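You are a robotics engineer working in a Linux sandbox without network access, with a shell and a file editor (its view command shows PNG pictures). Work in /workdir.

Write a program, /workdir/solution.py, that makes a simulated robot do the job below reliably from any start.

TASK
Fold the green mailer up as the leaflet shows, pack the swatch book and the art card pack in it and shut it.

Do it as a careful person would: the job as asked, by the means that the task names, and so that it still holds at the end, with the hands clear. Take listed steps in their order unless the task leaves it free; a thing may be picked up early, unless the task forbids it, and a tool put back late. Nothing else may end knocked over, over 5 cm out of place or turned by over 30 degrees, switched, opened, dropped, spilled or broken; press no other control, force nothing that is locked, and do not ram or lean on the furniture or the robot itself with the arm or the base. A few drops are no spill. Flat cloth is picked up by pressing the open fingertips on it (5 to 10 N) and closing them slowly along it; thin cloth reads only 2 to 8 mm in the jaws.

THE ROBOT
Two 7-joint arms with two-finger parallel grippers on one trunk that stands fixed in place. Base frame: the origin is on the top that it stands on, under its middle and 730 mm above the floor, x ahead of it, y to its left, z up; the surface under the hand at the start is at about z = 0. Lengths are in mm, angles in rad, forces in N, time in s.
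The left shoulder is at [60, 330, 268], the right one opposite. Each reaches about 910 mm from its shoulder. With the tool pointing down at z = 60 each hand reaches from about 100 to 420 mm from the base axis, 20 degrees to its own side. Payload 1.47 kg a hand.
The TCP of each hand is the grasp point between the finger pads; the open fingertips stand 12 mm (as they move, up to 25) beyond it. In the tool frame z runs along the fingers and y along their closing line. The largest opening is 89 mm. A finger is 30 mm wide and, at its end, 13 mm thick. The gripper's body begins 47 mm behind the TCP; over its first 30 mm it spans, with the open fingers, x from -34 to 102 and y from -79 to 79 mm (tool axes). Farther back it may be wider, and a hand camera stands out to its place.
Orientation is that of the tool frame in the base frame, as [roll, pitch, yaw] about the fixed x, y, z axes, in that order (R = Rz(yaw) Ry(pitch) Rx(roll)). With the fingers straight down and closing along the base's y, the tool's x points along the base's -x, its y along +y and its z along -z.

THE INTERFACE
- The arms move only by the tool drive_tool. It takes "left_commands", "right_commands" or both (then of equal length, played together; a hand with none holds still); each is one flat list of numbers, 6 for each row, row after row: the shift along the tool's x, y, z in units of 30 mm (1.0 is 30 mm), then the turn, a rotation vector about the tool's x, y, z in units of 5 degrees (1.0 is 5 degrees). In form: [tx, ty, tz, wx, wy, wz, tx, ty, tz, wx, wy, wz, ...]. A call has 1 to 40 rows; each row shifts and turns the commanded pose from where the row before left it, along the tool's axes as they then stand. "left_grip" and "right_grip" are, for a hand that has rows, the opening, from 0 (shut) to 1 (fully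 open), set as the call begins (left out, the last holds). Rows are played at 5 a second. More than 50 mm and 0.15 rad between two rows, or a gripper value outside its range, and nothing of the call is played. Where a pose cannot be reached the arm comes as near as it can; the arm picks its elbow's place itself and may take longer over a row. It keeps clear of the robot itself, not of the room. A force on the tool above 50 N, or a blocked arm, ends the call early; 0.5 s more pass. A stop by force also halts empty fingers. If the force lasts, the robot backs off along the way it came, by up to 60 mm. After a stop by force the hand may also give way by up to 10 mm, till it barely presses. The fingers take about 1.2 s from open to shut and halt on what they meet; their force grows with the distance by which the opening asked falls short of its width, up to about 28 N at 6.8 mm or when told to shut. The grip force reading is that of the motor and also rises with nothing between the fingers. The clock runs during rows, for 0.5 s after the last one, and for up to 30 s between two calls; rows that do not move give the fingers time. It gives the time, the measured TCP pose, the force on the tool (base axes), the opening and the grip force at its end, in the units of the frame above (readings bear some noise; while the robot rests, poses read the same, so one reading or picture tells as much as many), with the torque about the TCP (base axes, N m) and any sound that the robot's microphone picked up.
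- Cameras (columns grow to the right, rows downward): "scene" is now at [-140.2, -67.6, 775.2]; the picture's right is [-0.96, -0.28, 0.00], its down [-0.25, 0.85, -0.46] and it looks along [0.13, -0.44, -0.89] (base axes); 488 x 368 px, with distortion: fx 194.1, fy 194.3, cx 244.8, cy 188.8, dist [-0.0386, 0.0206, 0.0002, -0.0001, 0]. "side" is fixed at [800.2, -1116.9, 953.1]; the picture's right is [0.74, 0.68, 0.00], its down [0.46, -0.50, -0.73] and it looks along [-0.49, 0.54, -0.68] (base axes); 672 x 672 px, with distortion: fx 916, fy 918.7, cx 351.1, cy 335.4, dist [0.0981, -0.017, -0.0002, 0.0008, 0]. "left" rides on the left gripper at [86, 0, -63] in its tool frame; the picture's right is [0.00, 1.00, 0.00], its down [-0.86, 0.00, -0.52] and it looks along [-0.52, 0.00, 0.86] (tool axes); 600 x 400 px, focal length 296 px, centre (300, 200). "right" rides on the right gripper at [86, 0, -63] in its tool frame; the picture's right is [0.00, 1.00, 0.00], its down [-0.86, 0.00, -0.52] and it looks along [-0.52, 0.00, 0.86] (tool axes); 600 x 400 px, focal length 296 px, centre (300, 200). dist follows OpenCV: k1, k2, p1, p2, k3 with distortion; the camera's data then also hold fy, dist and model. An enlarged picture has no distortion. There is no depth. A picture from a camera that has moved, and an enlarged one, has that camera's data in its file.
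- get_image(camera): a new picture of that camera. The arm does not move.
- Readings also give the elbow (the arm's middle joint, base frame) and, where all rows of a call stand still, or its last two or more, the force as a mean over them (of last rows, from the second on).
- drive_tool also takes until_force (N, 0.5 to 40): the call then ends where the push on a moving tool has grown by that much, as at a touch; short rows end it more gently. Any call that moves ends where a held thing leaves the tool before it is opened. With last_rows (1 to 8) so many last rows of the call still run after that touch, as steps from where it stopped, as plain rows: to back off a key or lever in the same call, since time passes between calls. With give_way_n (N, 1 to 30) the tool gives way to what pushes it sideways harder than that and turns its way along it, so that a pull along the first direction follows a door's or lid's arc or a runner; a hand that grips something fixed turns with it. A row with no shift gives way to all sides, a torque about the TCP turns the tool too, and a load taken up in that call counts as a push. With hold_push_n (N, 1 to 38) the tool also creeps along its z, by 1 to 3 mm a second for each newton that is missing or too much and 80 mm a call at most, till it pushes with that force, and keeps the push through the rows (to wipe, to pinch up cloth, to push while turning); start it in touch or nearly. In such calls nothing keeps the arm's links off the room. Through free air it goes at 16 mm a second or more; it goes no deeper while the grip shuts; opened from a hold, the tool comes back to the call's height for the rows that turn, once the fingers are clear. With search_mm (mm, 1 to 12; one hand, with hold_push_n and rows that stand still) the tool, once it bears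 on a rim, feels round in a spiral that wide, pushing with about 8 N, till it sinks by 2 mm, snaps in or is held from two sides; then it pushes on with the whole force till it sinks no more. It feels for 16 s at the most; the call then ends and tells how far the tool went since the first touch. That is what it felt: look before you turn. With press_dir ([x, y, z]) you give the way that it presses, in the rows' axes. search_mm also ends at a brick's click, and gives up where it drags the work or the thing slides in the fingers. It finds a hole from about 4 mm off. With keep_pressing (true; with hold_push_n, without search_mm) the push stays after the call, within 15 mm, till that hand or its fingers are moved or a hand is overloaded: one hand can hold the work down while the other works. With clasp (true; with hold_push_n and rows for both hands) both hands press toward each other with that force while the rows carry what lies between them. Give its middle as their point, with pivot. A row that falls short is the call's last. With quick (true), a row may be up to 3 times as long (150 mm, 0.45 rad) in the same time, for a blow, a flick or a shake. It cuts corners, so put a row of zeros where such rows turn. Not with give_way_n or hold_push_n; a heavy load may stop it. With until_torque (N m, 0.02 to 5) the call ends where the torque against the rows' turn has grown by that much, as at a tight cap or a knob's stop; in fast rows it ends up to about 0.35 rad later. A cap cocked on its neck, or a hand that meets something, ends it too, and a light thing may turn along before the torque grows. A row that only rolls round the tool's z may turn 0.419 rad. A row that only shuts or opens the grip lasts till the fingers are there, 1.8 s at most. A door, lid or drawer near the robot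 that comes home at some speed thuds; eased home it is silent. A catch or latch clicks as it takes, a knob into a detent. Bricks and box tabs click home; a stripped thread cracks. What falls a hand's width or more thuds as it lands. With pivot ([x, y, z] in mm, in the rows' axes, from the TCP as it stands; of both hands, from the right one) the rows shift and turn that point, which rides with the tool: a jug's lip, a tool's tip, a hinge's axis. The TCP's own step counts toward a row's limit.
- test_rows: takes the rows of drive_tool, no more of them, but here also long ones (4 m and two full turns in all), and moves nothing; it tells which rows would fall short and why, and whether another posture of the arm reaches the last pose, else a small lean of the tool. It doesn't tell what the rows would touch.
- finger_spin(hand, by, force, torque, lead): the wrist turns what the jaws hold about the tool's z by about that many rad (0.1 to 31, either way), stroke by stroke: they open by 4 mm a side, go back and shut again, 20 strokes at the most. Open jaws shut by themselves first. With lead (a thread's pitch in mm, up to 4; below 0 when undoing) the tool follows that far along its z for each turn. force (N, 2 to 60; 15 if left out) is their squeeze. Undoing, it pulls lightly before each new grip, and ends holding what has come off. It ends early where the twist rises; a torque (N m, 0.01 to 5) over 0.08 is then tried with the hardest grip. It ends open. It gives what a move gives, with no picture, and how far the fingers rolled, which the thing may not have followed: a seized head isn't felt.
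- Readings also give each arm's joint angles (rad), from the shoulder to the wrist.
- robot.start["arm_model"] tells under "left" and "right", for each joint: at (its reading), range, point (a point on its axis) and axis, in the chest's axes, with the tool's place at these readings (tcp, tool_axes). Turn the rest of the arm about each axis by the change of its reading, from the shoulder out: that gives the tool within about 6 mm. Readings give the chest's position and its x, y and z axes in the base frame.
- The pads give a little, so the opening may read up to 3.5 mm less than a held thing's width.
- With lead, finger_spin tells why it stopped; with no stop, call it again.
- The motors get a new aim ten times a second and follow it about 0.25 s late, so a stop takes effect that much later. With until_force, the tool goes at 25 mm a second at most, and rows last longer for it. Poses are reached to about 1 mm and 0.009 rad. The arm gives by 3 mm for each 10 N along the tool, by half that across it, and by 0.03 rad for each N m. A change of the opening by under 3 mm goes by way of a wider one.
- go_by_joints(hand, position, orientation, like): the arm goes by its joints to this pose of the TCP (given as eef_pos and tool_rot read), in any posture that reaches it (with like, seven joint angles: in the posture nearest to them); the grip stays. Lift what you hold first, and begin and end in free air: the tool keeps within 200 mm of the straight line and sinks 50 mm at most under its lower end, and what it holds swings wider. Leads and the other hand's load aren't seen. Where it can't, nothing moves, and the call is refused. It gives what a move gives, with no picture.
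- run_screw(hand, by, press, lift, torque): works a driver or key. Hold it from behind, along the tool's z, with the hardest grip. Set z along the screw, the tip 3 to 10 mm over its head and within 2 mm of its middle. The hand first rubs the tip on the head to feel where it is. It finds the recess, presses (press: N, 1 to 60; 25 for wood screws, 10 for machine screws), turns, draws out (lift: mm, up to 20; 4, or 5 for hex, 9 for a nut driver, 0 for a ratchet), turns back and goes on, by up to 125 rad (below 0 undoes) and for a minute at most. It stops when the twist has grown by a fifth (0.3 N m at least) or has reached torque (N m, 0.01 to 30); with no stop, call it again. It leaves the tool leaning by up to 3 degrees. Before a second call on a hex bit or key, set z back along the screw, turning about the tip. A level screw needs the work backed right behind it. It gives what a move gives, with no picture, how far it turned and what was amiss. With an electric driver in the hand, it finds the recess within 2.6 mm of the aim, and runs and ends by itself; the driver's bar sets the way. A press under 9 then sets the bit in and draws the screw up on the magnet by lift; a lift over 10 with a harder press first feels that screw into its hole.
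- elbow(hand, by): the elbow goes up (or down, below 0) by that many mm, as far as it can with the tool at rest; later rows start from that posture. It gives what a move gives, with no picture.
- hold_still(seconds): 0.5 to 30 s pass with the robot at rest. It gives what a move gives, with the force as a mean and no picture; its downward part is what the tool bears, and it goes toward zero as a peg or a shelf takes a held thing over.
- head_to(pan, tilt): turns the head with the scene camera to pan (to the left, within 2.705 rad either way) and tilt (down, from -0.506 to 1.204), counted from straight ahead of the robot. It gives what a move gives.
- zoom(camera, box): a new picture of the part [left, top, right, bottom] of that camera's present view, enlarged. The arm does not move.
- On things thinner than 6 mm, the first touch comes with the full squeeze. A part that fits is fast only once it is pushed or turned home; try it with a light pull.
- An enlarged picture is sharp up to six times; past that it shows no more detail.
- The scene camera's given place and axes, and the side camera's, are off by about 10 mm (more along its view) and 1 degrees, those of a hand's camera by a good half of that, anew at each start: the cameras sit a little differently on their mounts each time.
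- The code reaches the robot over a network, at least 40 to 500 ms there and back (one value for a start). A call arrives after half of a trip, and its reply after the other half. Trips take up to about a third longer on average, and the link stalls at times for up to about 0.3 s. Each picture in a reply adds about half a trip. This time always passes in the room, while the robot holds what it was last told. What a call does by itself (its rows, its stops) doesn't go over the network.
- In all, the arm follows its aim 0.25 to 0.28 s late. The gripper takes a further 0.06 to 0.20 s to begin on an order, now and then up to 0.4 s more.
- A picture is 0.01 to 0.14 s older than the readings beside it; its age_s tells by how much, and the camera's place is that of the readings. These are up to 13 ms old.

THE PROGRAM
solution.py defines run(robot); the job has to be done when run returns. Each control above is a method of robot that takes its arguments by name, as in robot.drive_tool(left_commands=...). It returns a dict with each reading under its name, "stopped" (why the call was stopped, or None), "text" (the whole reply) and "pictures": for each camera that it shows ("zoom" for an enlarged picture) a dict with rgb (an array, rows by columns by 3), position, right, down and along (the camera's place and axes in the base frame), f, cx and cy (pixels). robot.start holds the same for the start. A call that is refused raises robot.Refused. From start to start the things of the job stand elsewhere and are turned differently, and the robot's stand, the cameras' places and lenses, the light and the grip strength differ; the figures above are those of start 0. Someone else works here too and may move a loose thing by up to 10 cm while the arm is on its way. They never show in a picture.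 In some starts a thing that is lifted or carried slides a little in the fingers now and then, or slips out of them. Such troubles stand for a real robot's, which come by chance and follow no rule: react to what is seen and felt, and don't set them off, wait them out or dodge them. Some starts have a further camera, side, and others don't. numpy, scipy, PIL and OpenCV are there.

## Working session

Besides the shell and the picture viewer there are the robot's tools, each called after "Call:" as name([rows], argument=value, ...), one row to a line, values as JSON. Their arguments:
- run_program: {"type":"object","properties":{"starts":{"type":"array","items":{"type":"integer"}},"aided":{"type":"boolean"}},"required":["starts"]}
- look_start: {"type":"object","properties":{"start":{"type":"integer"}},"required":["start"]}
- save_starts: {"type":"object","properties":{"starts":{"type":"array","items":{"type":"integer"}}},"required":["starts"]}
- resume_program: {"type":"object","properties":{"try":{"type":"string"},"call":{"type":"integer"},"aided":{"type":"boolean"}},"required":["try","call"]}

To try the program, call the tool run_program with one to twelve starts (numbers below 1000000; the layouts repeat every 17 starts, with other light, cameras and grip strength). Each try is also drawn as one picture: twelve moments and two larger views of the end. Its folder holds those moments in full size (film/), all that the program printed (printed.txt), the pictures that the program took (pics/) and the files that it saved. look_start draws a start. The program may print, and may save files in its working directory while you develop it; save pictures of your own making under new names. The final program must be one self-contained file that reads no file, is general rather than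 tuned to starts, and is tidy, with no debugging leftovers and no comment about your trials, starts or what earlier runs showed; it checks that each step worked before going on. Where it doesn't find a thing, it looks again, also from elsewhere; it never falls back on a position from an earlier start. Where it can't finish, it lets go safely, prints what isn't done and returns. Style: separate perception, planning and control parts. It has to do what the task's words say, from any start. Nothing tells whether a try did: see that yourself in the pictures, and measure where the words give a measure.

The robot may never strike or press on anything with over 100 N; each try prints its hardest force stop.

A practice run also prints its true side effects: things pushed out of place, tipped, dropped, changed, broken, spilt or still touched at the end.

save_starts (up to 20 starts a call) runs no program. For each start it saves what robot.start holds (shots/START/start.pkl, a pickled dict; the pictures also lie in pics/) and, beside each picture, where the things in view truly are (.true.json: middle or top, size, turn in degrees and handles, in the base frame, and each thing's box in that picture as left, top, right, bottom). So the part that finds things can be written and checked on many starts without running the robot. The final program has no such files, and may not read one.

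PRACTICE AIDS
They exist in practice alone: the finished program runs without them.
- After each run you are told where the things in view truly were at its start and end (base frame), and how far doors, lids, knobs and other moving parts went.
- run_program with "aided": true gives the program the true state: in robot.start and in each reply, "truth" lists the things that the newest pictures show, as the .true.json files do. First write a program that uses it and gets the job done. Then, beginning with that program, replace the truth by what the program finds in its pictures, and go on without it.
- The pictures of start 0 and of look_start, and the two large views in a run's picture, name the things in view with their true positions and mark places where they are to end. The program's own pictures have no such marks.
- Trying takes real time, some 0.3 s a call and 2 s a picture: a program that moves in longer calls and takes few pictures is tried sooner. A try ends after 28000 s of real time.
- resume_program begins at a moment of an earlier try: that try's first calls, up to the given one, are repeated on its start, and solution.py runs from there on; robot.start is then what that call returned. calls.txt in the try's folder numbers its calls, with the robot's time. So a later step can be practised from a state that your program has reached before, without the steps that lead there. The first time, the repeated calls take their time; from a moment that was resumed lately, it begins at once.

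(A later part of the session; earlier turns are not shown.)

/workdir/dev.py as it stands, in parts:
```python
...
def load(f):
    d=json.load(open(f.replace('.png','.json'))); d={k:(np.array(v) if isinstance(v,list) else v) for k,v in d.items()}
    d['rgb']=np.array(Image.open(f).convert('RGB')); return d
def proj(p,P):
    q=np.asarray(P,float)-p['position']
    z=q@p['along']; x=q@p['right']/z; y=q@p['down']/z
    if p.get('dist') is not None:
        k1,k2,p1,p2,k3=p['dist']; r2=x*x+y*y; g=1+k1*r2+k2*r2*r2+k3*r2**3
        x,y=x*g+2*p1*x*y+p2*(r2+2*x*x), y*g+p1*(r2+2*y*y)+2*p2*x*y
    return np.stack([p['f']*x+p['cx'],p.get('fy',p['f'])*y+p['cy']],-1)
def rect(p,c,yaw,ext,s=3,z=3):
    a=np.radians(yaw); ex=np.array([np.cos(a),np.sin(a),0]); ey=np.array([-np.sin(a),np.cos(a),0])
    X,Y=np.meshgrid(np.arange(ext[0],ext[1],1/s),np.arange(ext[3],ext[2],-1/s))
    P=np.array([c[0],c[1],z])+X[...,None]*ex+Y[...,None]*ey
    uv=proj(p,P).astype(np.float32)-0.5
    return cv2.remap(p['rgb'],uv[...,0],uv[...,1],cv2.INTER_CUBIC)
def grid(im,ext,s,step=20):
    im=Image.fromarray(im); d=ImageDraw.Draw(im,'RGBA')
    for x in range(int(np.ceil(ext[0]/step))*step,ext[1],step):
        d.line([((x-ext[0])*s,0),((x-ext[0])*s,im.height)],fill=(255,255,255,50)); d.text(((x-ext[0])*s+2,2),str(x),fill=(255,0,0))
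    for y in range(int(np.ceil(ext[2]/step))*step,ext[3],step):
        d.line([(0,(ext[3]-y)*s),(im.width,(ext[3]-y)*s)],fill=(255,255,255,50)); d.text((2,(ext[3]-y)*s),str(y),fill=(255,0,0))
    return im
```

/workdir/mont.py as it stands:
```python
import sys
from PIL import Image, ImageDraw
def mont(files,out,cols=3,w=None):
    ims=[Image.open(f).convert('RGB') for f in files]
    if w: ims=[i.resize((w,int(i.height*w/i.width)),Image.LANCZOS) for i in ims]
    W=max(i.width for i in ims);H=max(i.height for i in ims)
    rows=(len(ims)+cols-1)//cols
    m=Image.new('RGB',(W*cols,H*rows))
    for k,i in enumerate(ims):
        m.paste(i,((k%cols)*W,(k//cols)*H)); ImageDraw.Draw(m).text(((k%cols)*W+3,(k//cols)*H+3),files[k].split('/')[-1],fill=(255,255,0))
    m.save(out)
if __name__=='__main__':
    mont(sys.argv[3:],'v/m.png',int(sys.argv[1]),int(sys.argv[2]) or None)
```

Call:
resume_program(try="013_start6", call=56, aided=true)

```text
start 6: the program ran to its end; ended at 331 s after 71 calls; force stops 1, the hardest at 50 N; side effects: none; picture: runs/014_start6/film.png
truly, at the start (base frame, mm): green mailer middle [265.0, -9.0, 2.0], turned 92.0 degrees; swatch book middle [246.0, -392.0, 9.0], turned 88.0 degrees; green mailer inside top [261.0, -9.0, 3.0], turned 92.0 degrees; art card pack middle [262.0, 266.0, 9.0], turned 38.0 degrees; green mailer right front ear middle [344.0, 104.0, 2.0], turned to -0.0 degrees (shut 90.0, open 0.0); green mailer front wall middle [349.0, -5.0, 2.0], turned to -0.0 degrees (shut 90.0, open 0.0); green mailer right outer wall middle [260.0, 110.0, 2.0], turned to -0.0 degrees (shut 90.0, open 0.0); green mailer right wall top middle [259.0, 144.0, 2.0], turned to 0.0 degrees (shut 90.0,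 open 0.0); green mailer right inner wall middle [257.0, 177.0, 2.0], turned to 0.0 degrees (shut 90.0, open 0.0); green mailer left front ear middle [353.0, -114.0, 2.0], turned to -0.0 degrees (shut 90.0, open 0.0); green mailer left inner wall middle [273.0, -195.0, 2.0], turned to 0.0 degrees (shut 90.0, open 0.0); green mailer right back ear middle [178.0, 96.0, 2.0], turned to 0.0 degrees (shut 90.0, open 0.0); green mailer left wall top middle [272.0, -161.0, 2.0], turned to 0.0 degrees (shut 90.0, open 0.0); green mailer back wall middle [181.0, -12.0, 2.0], turned to -0.0 degrees (shut 90.0, open 0.0); green mailer left outer wall middle [271.0, -128.0, 2.0], turned to -0.0 degrees (shut 90.0, open 0.0); green mailer left back ear middle [187.0, -121.0, 2.0], turned to 0.0 degrees (shut 90.0, open 0.0)
truly, at the end (base frame, mm): green mailer middle [212.0, -15.0, 2.0], turned 82.0 degrees; swatch book middle [246.0, -392.0, 9.0], turned 88.0 degrees; green mailer inside top [208.0, -14.0, 3.0], turned 82.0 degrees; art card pack middle [262.0, 266.0, 9.0], turned 38.0 degrees; green mailer front wall middle [272.0, -23.0, 31.0], turned to 77.7 degrees (shut 90.0, open 0.0); green mailer left front ear middle [257.0, -131.0, 30.0], turned to -1.2 degrees (shut 90.0, open 0.0); green mailer left outer wall middle [196.0, -132.0, 2.0], turned to 0.0 degrees (shut 90.0, open 0.0); green mailer left wall top middle [191.0, -166.0, 2.0], turned to 0.1 degrees (shut 90.0, open 0.0); green mailer back wall middle [128.0, -3.0, 2.0], turned to 0.0 degrees (shut 90.0, open 0.0); green mailer right front ear middle [288.0, 85.0, 30.0], turned to -1.2 degrees (shut 90.0, open 0.0); green mailer left back ear middle [115.0, -111.0, 2.0], turned to 0.8 degrees (shut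 90.0, open 0.0); green mailer right inner wall middle [238.0, 170.0, 2.0], turned to 0.0 degrees (shut 90.0, open 0.0); green mailer left inner wall middle [186.0, -199.0, 2.0], turned to -0.0 degrees (shut 90.0, open 0.0); green mailer right outer wall middle [229.0, 103.0, 2.0], turned to -0.0 degrees (shut 90.0, open 0.0); green mailer right wall top middle [234.0, 137.0, 2.0], turned to 0.0 degrees (shut 90.0, open 0.0); green mailer right back ear middle [145.0, 105.0, 2.0], turned to 1.1 degrees (shut 90.0, open 0.0)
truly, parts that move: green mailer right front ear turns from 90 (shut) to 0 (open) degrees: -0 at the start, -7.3 to 2.4 on the way, -1.2 at the end; green mailer front wall turns from 90 (shut) to 0 (open) degrees: -0 at the start, -0 to 140.7 on the way, 77.7 at the end; green mailer right outer wall turns from 90 (shut) to 0 (open) degrees: -0 at the start, -0 to 8.7 on the way, -0 at the end; green mailer right wall top turns from 90 (shut) to 0 (open) degrees: 0 at the start, 0 to 0 on the way, 0 at the end; green mailer right inner wall turns from 90 (shut) to 0 (open) degrees: 0 at the start, 0 to 0 on the way, 0 at the end; green mailer left front ear turns from 90 (shut) to 0 (open) degrees: -0 at the start, -7.3 to -0 on the way, -1.2 at the end; green mailer left inner wall turns from 90 (shut) to 0 (open) degrees: 0 at the start, -0.6 to 11.8 on the way, -0 at the end; green mailer right back ear turns from 90 (shut) to 0 (open) degrees: 0 at the start, 0 to 8 on the way, 1.1 at the end
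grip F [-0.6  0.5] w 2.9 tq 0.056 [37.5] [251.0, -18.0, 2.0] 84.0 None 142.9
at60 F [0.7 1.9] w 2.9 tq 0.125 [59.1] [251.0, -17.0, 2.0] 84.0 None 147.4
  back25 F [0.5 4.1] w 3.1 tq 0.002 [34.4] [252.0, -19.0, 2.0] 84.0 None 150.7
   released F [-0.2  0.1] w 52.7 tq 0.026 [32.6] [252.0, -19.0, 2.0] 84.0 None 155.0
grip F [-1.2  0.8] w 3.0 tq 0.018 [32.4] [252.0, -19.0, 2.0] 84.0 None 160.9
at60 F [0.4 1.4] w 3.0 tq 0.144 [59.3] [252.0, -17.0, 2.0] 84.0 None 165.3
held F [0.3 1.4] w 3.0 tq 0.164 [59.3] [252.0, -17.0, 2.0] 84.0 None 186.3
  back25 F [0.1 3.3] w 3.0 tq 0.019 [34.5] [252.0, -19.0, 2.0] 84.0 None 189.6
   released F [ 0.4 -0.4] w 53.4 tq 0.083 [32.6] [252.0, -19.0, 2.0] 84.0 None 193.9
grip F [-1.4  5.3] w 2.9 tq -0.021 [31.9] [253.0, -19.0, 2.0] 84.0 None 199.9
at90 F [0.2 3.1] w 2.9 tq 0.134 [89.6] [252.0, -18.0, 2.0] 84.0 None 204.3
  back25 F [0.4 3.1] w 2.9 tq 0.042 [64.6] [252.0, -20.0, 2.0] 84.0 None 207.7
   released F [0.6 0.1] w 53.1 tq 0.036 [46.7] [244.0, -19.0, 2.0] 84.0 None 212.0
grip F [-1.   1.4] w 2.9 tq 0.074 [46.2] [244.0, -19.0, 2.0] 84.0 None 217.9
at110 F [-0.4  1.9] w 2.9 tq 0.163 [109.2] [245.0, -17.0, 2.0] 84.0 None 222.7
  back25 F [0.9 0.7] w 2.9 tq 0.095 [84.4] [245.0, -19.0, 2.0] 84.0 None 226.0
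   released F [ 0.5 -0.1] w 52.9 tq 0.009 [58.1] [234.0, -17.0, 2.0] 83.0 None 230.3
grip F [-2.   3.2] w 2.7 tq -0.032 [57.6] [235.0, -18.0, 2.0] 83.0 None 236.3
at130 F [0.5 0.5] w 2.7 tq 0.137 [129.8] [234.0, -17.0, 2.0] 83.0 None 240.5
  back25 F [-0.6  5.4] w 2.7 tq 0.052 [104.8] [234.0, -17.0, 2.0] 83.0 None 243.8
   released F [-0.8  0.2] w 53.2 tq -0.044 [69.6] [223.0, -16.0, 2.0] 83.0 None 248.2
grip F [ 0.2 -0.5] w 2.5 tq 0.106 [69.4] [224.0, -16.0, 2.0] 83.0 None 254.4
at150 F [-1.4  6.9] w 3.2 tq 0.526 [140.7] [222.0, -17.0, 2.0] 83.0 None 259.9
  back25 F [-1.   4.3] w 2.7 tq 0.058 [116.6] [222.0, -16.0, 2.0] 83.0 None 263.2
   released F [ 0.3 -0.6] w 53.1 tq 0.046 [77.7] [212.0, -15.0, 2.0] 82.0 None 268.0
later F [-0.2  0.2] w 53.1 tq -0.024 [77.7] [212.0, -15.0, 2.0] 82.0 None 299.0
later F [-0.3 -0.3] w 53.1 tq 0.027 [77.7] [212.0, -15.0, 2.0] 82.0 None 330.1
```

```bash
cd /workdir
python3 -c "
from dev import *
ims=[]
for f,n in (('022_right','yz'),('032_right','xz')):
    p=load(f'runs/006_start6/pics/{f}.png')
    s=2.5
    A,B=np.meshgrid(np.arange(-120,130,1/s),np.arange(250,-40,-1/s))
    P=np.stack([448.7+A,np.full_like(A,100),199.8+B],-1)
    uv=proj(p,P).astype(np.float32)-.5
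    ims.append(grid(cv2.remap(p['rgb'],uv[...,0],uv[...,1],cv2.INTER_CUBIC),(-120,130,-40,250),s))
m=Image.new('RGB',(1250,725))
for k,i in enumerate(ims): m.paste(i,(625*k,0))
m.save('v/a.png')
m=Image.new('RGB',(6*330,3*560))
for s in range(17):
    ext=(-400,700,-950,900);sc=0.3
    a=rect(load(f'shots/{s}/pics/000_scene.png'),(0,0),0,ext,sc,0)
    g=grid(a,ext,sc,200); ImageDraw.Draw(g).text((150,20),str(s),fill=(0,0,255))
    m.paste(g,((s%6)*330,(s//6)*560))
m.save('v/b.png')
"
```

```text
(no output)
```

View /workdir/v/a.png

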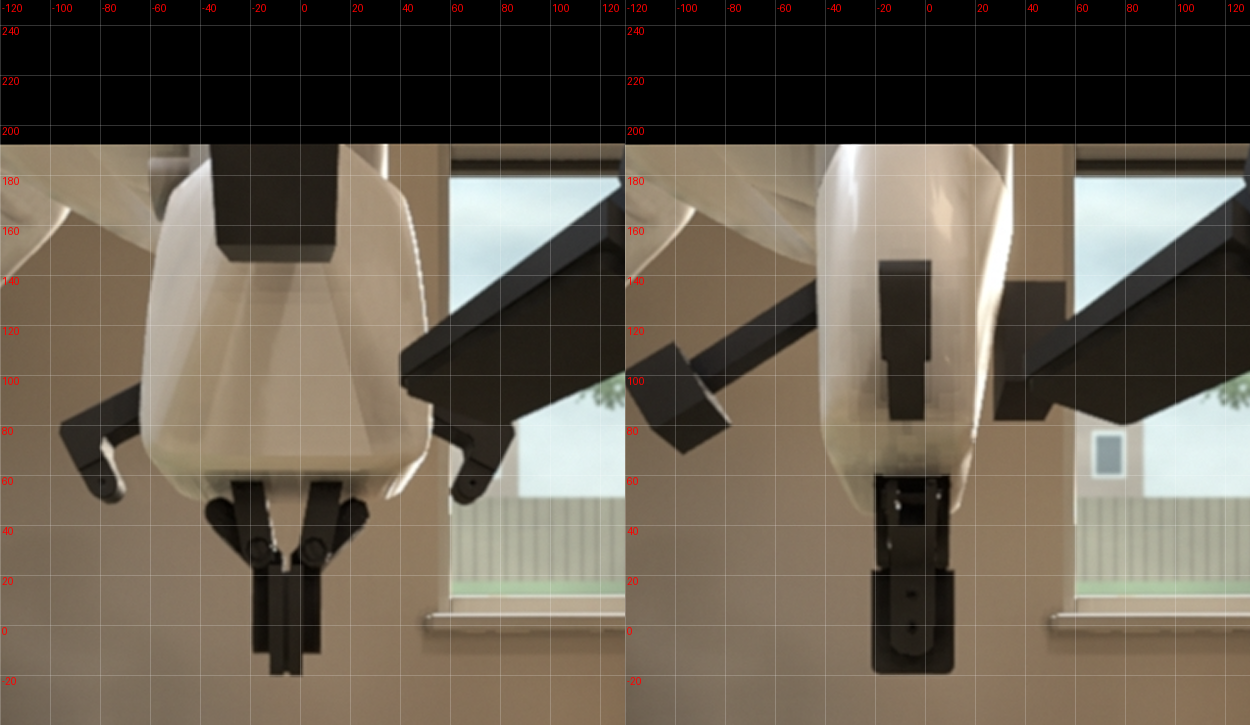

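View /workdir/v/b.png

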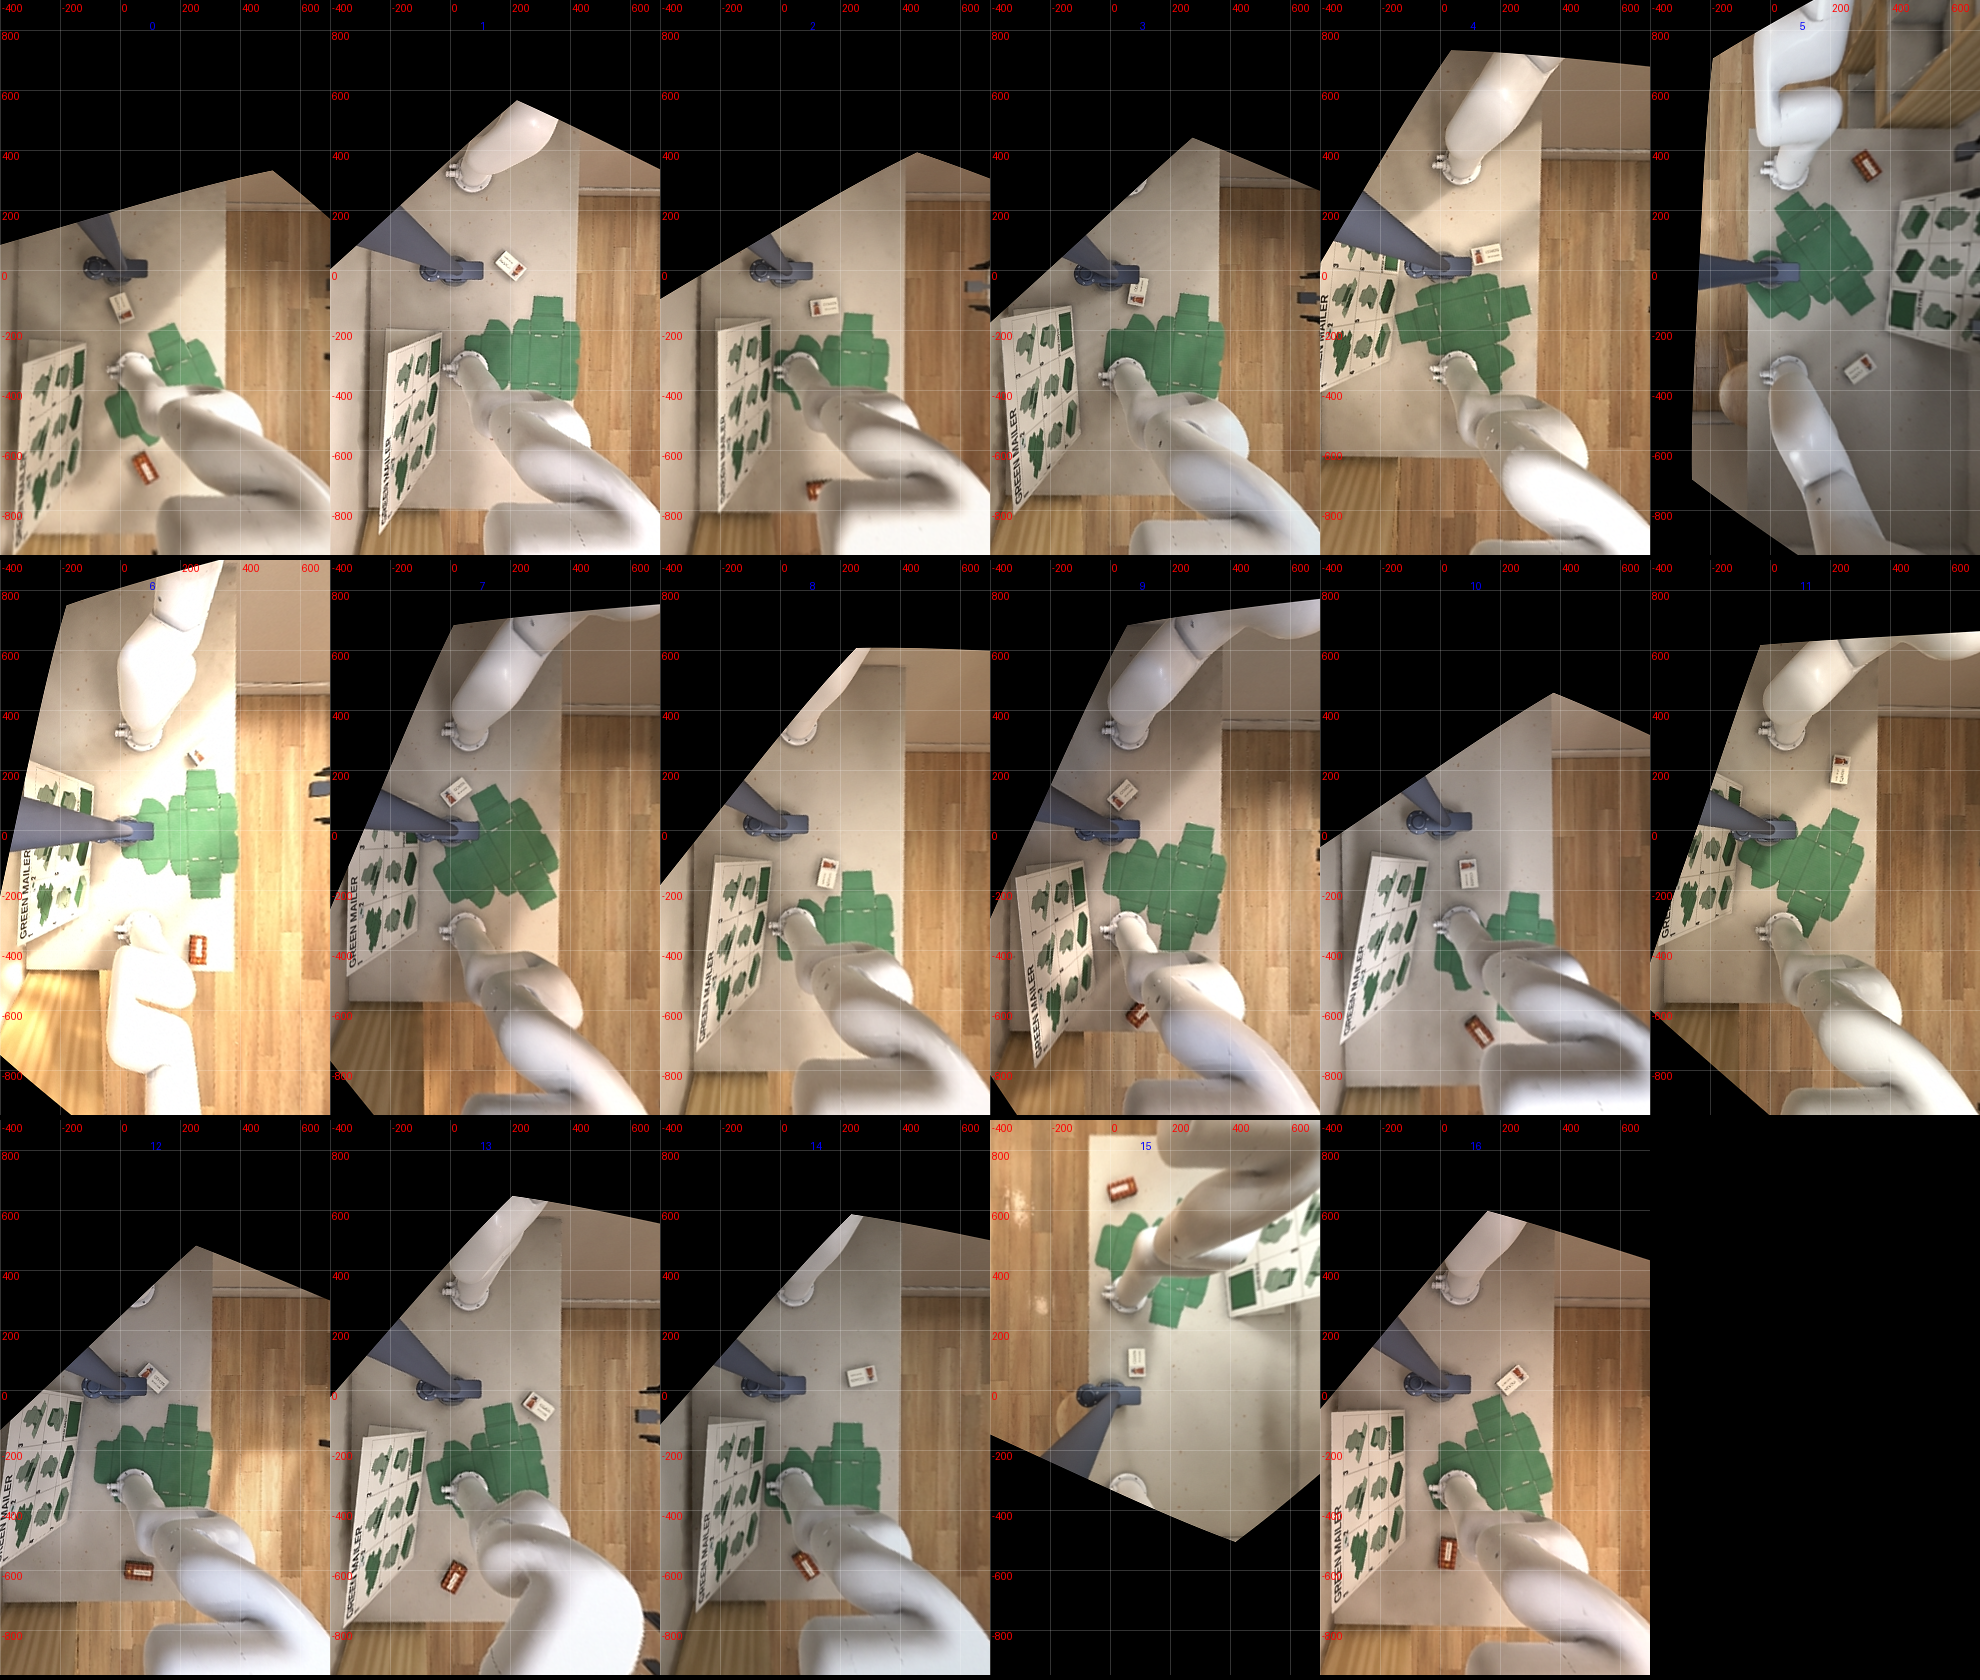

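```bash
cd /workdir && cat lib0.py && cat exp.py && cat dev.py
```

```text
import numpy as np
from scipy.spatial.transform import Rotation as Rot
np.set_printoptions(precision=1,suppress=True,linewidth=200)
def unit(v):
    v=np.asarray(v,float); return v/np.linalg.norm(v)
def T(R,p):
    M=np.eye(4); M[:3,:3]=R; M[:3,3]=p; return M
def rotv(v): return Rot.from_rotvec(v).as_matrix()
def axes(z,y):
    z=unit(z); y=unit(np.asarray(y,float)-z*np.dot(y,z)); return np.column_stack([np.cross(y,z),y,z])
class Bot:
    def __init__(s,robot):
        s.r=robot; s.last=robot.start; s.cmd={h:s.pose(h) for h in('left','right')}; s.truth={}; s.take(robot.start)
    def take(s,r):
        if 'left_eef_pos' in r: s.last=r
        for t in r.get('truth',[]) or []: s.truth[t['name'].replace('green mailer ','')]=t
        return r
    def pose(s,h): return T(Rot.from_euler('xyz',s.last[h+'_tool_rot']).as_matrix(),s.last[h+'_eef_pos'])
    def F(s,h): return np.array(s.last[h+'_ft_force'])
    def rows(s,A,way,step,ang):
        out=[]
        for B in way:
            w=Rot.from_matrix(A[:3,:3].T@B[:3,:3]).as_rotvec(); d=B[:3,3]-A[:3,3]
            n=max(1,int(np.ceil(max(np.linalg.norm(d)/step,np.linalg.norm(w)/ang)-1e-6)))
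            R=A[:3,:3]
            for i in range(n):
                out.append(np.r_[R.T@d/n/30,np.degrees(w)/n/5]); R=R@rotv(w/n)
            A=B
        return out
    def move(s,h,way,step=30,ang=0.12,grip=None,still=0,meas=False,**kw):
        if isinstance(way,np.ndarray): way=[way]
        rows=s.rows(s.pose(h) if meas else s.cmd[h],way,step,ang)+[np.zeros(6)]*still
        for i in range(0,len(rows),40):
            a={h+'_commands':[float(x) for x in np.concatenate(rows[i:i+40])]}
            if grip is not None: a[h+'_grip']=grip
            r=s.take(s.r.drive_tool(**a,**kw))
            if r['stopped']: break
        s.cmd[h]=way[-1].copy() if not r['stopped'] and 'hold_push_n' not in kw else s.pose(h)
        return r
    def jump(s,h,P,like=None):
        kw={} if like is None else {'like':like}
        r=s.take(s.r.go_by_joints(hand=h,position=P[:3,3].tolist(),orientation=Rot.from_matrix(P[:3,:3]).as_euler('xyz').tolist(),**kw)); s.cmd[h]=P.copy(); return r
    def look(s,c='side'):
        s.truth={}; r=s.take(s.r.get_image(camera=c)); return r
    def angles(s):
        return ' '.join(f"{''.join(w[0] for w in n.split())}={t['now']:.0f}" for n,t in sorted(s.truth.items()) if 'now' in t)+(' M=%s %s tilt %s'%(s.truth['green mailer']['centre'],s.truth['green mailer']['yaw'],s.truth['green mailer']['tilt']) if 'green mailer' in s.truth else '')
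    def say(s,h,tag=''):
        print(tag,h,'p',s.pose(h)[:3,3],'F',s.F(h),'w',s.last[h+'_width'],'stop',s.last['stopped'],'t',s.last['time_s'])
def frame(t):
    return T(rotv([0,0,np.radians(t['yaw'])]),[t['centre'][0],t['centre'][1],0])
Z=np.array([0,0,1.])
def tip(w): return 12.2+np.sqrt(55**2-(w/2-8.985)**2)-42.04
PTS=np.array([[0,0,0],[0,0,0],[0,0,293],[52.5,0,293],[-25,0,635.5],[-25,0,635.5],[-101,0,732.5]])
LO=np.array([-3.054,-2.024,-3.054,-0.052,-3.054,-1.658,-3.054]);HI=np.array([3.054,2.059,3.054,3.159,3.054,3.106,3.054])
def fk(h,q):
    sg=1 if h=='right' else -1
    R=np.eye(3); p=np.array([60,-330.*sg,268]); prev=np.zeros(3); ax=[];pt=[]
    for i in range(7):
        p=p+R@(PTS[i]-prev); prev=PTS[i]; c,s=np.cos(q[i]),np.sin(q[i])
        if i%2: a=R[:,1]; R=R@np.array([[c,0,s],[0,1,0],[-s,0,c]])
        else: a=R[:,2]*sg; s*=sg; R=R@np.array([[c,-s,0],[s,c,0],[0,0,1]])
        ax.append(a);pt.append(p)
    return T(R@np.diag([-1,-1,1]),p+R@[0,0,149.8]),np.array(ax),np.array(pt)
def ik(h,P,q,it=60,pull=0.3):
    q=np.array(q,float)
    for k in range(it):
        X,ax,pt=fk(h,q)
        e=np.r_[(P[:3,3]-X[:3,3])/300,Rot.from_matrix(P[:3,:3]@X[:3,:3].T).as_rotvec()]
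        J=np.vstack([np.cross(ax,X[:3,3]-pt).T/300,ax.T])
        Ji=J.T@np.linalg.inv(J@J.T+1e-4*np.eye(6))
        g=np.zeros(7); g[2]=-q[2]*pull*(k<it-8)
        d=Ji@e+(np.eye(7)-Ji@J)@g
        q=np.clip(q+d*min(1,0.4/(np.abs(d).max()+1e-9)),LO+0.05,HI-0.05)
    return q,np.linalg.norm(e)
def seed(h,P):
    sg=1 if h=='right' else -1
    a=np.arctan2(P[1,3]+330*sg,P[0,3]-60); best=None
    for q7 in(-2.5,-1,1,2.5):
        q,e=ik(h,P,[a*sg,0,0,2,0,1.1,q7])
        c=e*100+0.1*abs(q[6])+abs(q[2])+0.3*abs(q[4])
        if best is None or c<best[0]: best=(c,q,e)
    return best[1],best[2]
def goto(b,h,P):
    q,e=seed(h,P); print('goto',h,np.round(q,2).tolist(),round(e,3)); r=b.jump(h,P,like=q.tolist()); print('   got',r[h+'_joint angles'],r['stopped']); return r
def hinge_pose(H,u,beta,w,feat,uz,flip=1):
    """hand leaning outward by beta; feat = offset along outer dir of the reference tip point"""
    b=np.radians(beta); zt=-Z*np.cos(b)-u*np.sin(b); n=u*np.cos(b)-Z*np.sin(b)
    p=H+u*uz[0]+Z*uz[1]
    return T(axes(zt,n*flip),p-tip(w)*zt-feat*n)
LOCAL={'front wall':(0,-54),'back wall':(0,54),'left outer wall':(-88.3,0),'right outer wall':(88.3,0)}
def mframe(tr):
    m=tr['green mailer']; c=np.array(m['centre'][:2]); a0=np.radians(m['yaw'])
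    A=[(0,0)];B=[c]
    for n,l in LOCAL.items():
        if n in tr: A.append(l);B.append(tr[n]['pivot'][:2])
    for s,n in((-1,'left'),(1,'right')):
        if all(abs(tr.get(n+k,{'now':9})['now'])<3 for k in(' outer wall',' wall top',' inner wall')):
            A+=[(s*186.05,0),(s*156.1,0),(s*149.3,0)];B+=[tr[n+' inner wall']['centre'][:2],tr[n+' inner wall']['pivot'][:2],tr[n+' wall top']['pivot'][:2]]
    A=np.array(A,float);B=np.array(B,float); a,bb=A-A.mean(0),B-B.mean(0)
    k=2500
    th=np.arctan2((a[:,0]*bb[:,1]-a[:,1]*bb[:,0]).sum()+k*np.sin(a0),(a*bb).sum()+k*np.cos(a0)); R=rotv([0,0,th])
    return T(R,np.r_[B.mean(0)-R[:2,:2]@A.mean(0),0])
def on_panel(H,u,alpha,r,w,flip=1,lean=0):
    """hand in the panel's plane at fold angle alpha, fingertips at radius r"""
    a=np.radians(alpha); d=u*np.cos(a)+Z*np.sin(a); n=u*np.sin(a)-Z*np.cos(a)
    zt=rotv(n*np.radians(lean))@-d
    return T(axes(zt,n*flip),H+1.5*Z+d*r-tip(w)*zt)
def run(robot):
    b=Bot(robot)
    h='right'
    def rep(tag,look=True):
        X=b.pose(h); w=b.last[h+'_width']
        F=b.F(h); tq=-(np.cross(X[:3,3]-H-1.5*Z,F)/1000+b.last[h+'_moment'])@np.cross(u,Z)
        if look: b.look()
        t=b.truth
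        print(tag,'F',np.array([F@u,F[2]]),'w',w,'tq %.3f'%tq,[t.get(n,{}).get('now') for n in names],t['green mailer']['centre'],t['green mailer']['yaw'],b.last['stopped'],b.last['time_s'])
    X=b.pose('left'); X[2,3]+=120; b.move('left',X,meas=True); X[1,3]+=200; b.move('left',X)
    X=b.pose(h); X[:3,3]-=X[:3,2]*40; b.move(h,X,grip=0.45)
    b.look()
    M=mframe(b.truth); u=-M[:3,1]; H=(M@[-40,-54,0,1])[:3]; names=['front wall']
    P=lambda a,r,w=3: on_panel(H,u,a,r,w,-1)
    cur=38
    b.move(h,P(cur,80))
    for a,wait in ((60,0),(60,20),(90,0),(110,0),(130,0),(150,0)):
        b.move(h,P(cur,75),grip=0.45); b.move(h,P(cur,30),step=10); b.move(h,b.cmd[h],grip=0,still=4); rep('grip')
        b.move(h,[P(x,30) for x in np.linspace(cur,a,12)],still=4); rep('at%d'%a)
        if wait: b.take(robot.hold_still(seconds=wait)); rep('held')
        b.move(h,[P(x,30) for x in np.linspace(a,a-25,4)],still=4); rep('  back25',0)
        b.move(h,b.cmd[h],grip=0.6,still=4)
        b.move(h,P(a-35,75),step=10); rep('   released')
        cur=b.truth['front wall']['now']
        M=mframe(b.truth); u=-M[:3,1]; H=(M@[-40,-54,0,1])[:3]
    b.take(robot.hold_still(seconds=30)); rep('later')
    b.take(robot.hold_still(seconds=30)); rep('later')
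import numpy as np, json, cv2, glob
from PIL import Image, ImageDraw
def load(f):
    d=json.load(open(f.replace('.png','.json'))); d={k:(np.array(v) if isinstance(v,list) else v) for k,v in d.items()}
    d['rgb']=np.array(Image.open(f).convert('RGB')); return d
def proj(p,P):
    q=np.asarray(P,float)-p['position']
    z=q@p['along']; x=q@p['right']/z; y=q@p['down']/z
    if p.get('dist') is not None:
        k1,k2,p1,p2,k3=p['dist']; r2=x*x+y*y; g=1+k1*r2+k2*r2*r2+k3*r2**3
        x,y=x*g+2*p1*x*y+p2*(r2+2*x*x), y*g+p1*(r2+2*y*y)+2*p2*x*y
    return np.stack([p['f']*x+p['cx'],p.get('fy',p['f'])*y+p['cy']],-1)
def rect(p,c,yaw,ext,s=3,z=3):
    a=np.radians(yaw); ex=np.array([np.cos(a),np.sin(a),0]); ey=np.array([-np.sin(a),np.cos(a),0])
    X,Y=np.meshgrid(np.arange(ext[0],ext[1],1/s),np.arange(ext[3],ext[2],-1/s))
    P=np.array([c[0],c[1],z])+X[...,None]*ex+Y[...,None]*ey
    uv=proj(p,P).astype(np.float32)-0.5
    return cv2.remap(p['rgb'],uv[...,0],uv[...,1],cv2.INTER_CUBIC)
def grid(im,ext,s,step=20):
    im=Image.fromarray(im); d=ImageDraw.Draw(im,'RGBA')
    for x in range(int(np.ceil(ext[0]/step))*step,ext[1],step):
        d.line([((x-ext[0])*s,0),((x-ext[0])*s,im.height)],fill=(255,255,255,50)); d.text(((x-ext[0])*s+2,2),str(x),fill=(255,0,0))
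    for y in range(int(np.ceil(ext[2]/step))*step,ext[3],step):
        d.line([(0,(ext[3]-y)*s),(im.width,(ext[3]-y)*s)],fill=(255,255,255,50)); d.text((2,(ext[3]-y)*s),str(y),fill=(255,0,0))
    return im
```

View /workdir/start0/pics/000_side.png

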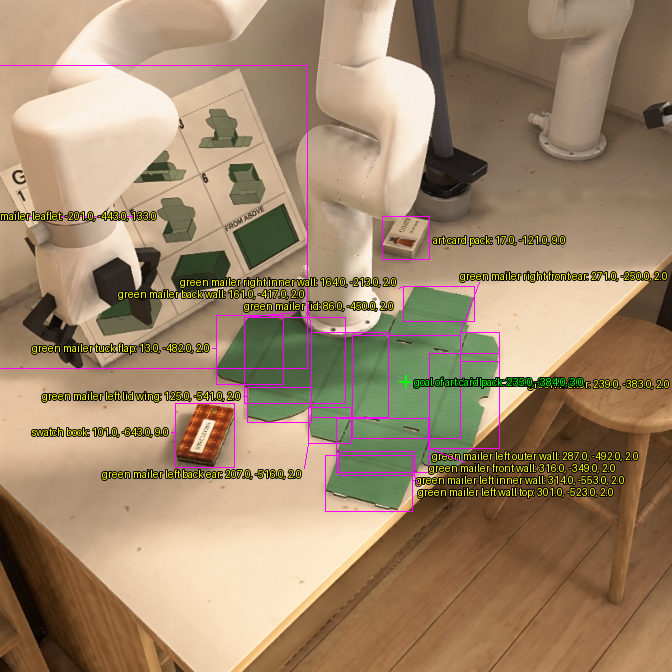

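```bash
cd /workdir && cat > tab.py <<'E'
import json,glob,pickle,numpy as np
for s in range(17):
    tr={}
    for f in glob.glob(f'shots/{s}/pics/*.true.json'):
        d=json.load(open(f))
        L=d if isinstance(d,list) else d.get('things',d)
        for t in L: tr[t['name']]=t
    st=pickle.load(open(f'shots/{s}/start.pkl','rb'))
    g=lambda n:(tr[n]['centre'][:2],tr[n]['yaw']) if n in tr else None
    print(s,'M',g('green mailer'),'sw',g('swatch book'),'pk',g('art card pack'),'lf',g('mailer leaflet') or [ (n,tr[n]['centre']) for n in tr if 'leaf' in n],'L',st['left_eef_pos'],'R',st['right_eef_pos'],[n for n in tr if 'mailer' not in n and n not in('swatch book','art card pack')])
E
python3 tab.py; python3 mont.py 6 280 shots/{0,1,2,3,4,5,6,7,8,9,10,11,12,13,14,15,16}/pics/000_side.png; ls shots/0/pics
```

```text
0 M ([239.0, -383.0], 114.0) sw ([101.0, -643.0], -60.0) pk ([17.0, -121.0], 112.0) lf ([-201.0, -443.0], 88.0) L [460.0, -52.0, 254.7] R [68.2, -730.4, 234.6] []
1 M ([318.0, -295.0], 88.0) sw ([184.0, -553.0], 160.0) pk ([190.0, 22.0], 139.0) lf ([-138.0, -410.0], 88.0) L [513.6, -5.2, 238.7] R [68.2, -730.3, 298.6] []
2 M ([247.0, -350.0], 86.0) sw ([134.0, -732.0], 7.0) pk ([139.0, -112.0], 8.0) lf [] L [460.2, -48.4, 212.6] R [68.1, -730.3, 269.9] []
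3 M ([265.0, -272.0], 84.0) sw ([247.0, -612.0], -96.0) pk ([94.0, -49.0], 80.0) lf [] L [459.4, -56.2, 212.4] R [68.3, -730.3, 342.6] []
4 M ([75.0, -149.0], -166.0) sw ([200.0, -546.0], 40.0) pk ([144.0, 44.0], 12.0) lf [] L [462.1, -27.9, 285.9] R [68.3, -730.6, 273.2] []
5 M ([178.0, 62.0], 126.0) sw ([309.0, 343.0], -54.0) pk ([288.0, -306.0], -143.0) lf ([491.0, 12.0], -97.0) L [407.8, 219.0, 254.8] R [451.9, -99.8, 238.6] []
6 M ([265.0, -9.0], 92.0) sw ([246.0, -392.0], 88.0) pk ([262.0, 266.0], 38.0) lf [] L [384.9, 71.6, 289.4] R [391.5, -246.6, 329.9] []
7 M ([214.0, -49.0], 119.0) sw ([284.0, -487.0], -60.0) pk ([18.0, 129.0], 39.0) lf [('pan tray leaflet', [-206.0, -840.0, 393.0])] L [462.1, -24.4, 335.2] R [70.4, -730.4, 232.8] ['pan tray leaflet']
8 M ([272.0, -361.0], 93.0) sw ([200.0, -623.0], 134.0) pk ([161.0, -152.0], -102.0) lf [] L [462.5, -20.4, 301.0] R [68.2, -730.3, 258.9] []
9 M ([256.0, -192.0], 78.0) sw ([104.0, -594.0], 49.0) pk ([38.0, 115.0], 46.0) lf [('pan tray leaflet', [-206.0, -940.0, 393.0]), ('easel leaflet', [-206.0, -940.0, 83.0])] L [459.7, -55.5, 257.0] R [68.4, -730.3, 271.8] ['pan tray leaflet', 'easel leaflet']
10 M ([250.0, -441.0], 83.0) sw ([116.0, -681.0], -51.0) pk ([86.0, -160.0], -85.0) lf [] L [462.1, -25.5, 290.3] R [68.2, -730.4, 304.2] []
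11 M ([183.0, -136.0], 67.0) sw ([235.0, -498.0], -14.0) pk ([239.0, 204.0], -97.0) lf [] L [455.3, -83.5, 305.8] R [68.3, -730.5, 342.3] []
12 M ([204.0, -270.0], 84.0) sw ([77.0, -607.0], -6.0) pk ([120.0, 33.0], -43.0) lf [] L [456.3, -75.2, 275.6] R [68.3, -730.3, 282.5] []
13 M ([199.0, -258.0], 102.0) sw ([13.0, -612.0], -118.0) pk ([287.0, -50.0], -37.0) lf [] L [386.3, -64.3, 281.1] R [367.2, -520.7, 310.0] []
14 M ([238.0, -333.0], 89.0) sw ([101.0, -591.0], -56.0) pk ([282.0, 37.0], -168.0) lf [('easel leaflet', [-156.0, -990.0, 83.0])] L [462.8, -7.2, 299.5] R [68.3, -730.2, 305.1] ['easel leaflet']
15 M ([228.0, 437.0], 77.0) sw ([38.0, 677.0], -161.0) pk ([88.0, 101.0], 91.0) lf [] L [68.4, 730.4, 341.0] R [459.7, 54.0, 259.2] []
16 M ([227.0, -238.0], 111.0) sw ([32.0, -529.0], 84.0) pk ([230.0, 24.0], -138.0) lf [] L [461.9, -27.8, 290.0] R [68.2, -730.4, 271.3] []
000_left.json
000_left.png
000_left.true.json
000_right.json
000_right.png
000_right.true.json
000_scene.json
000_scene.png
000_scene.true.json
000_side.json
000_side.png
000_side.true.json
```

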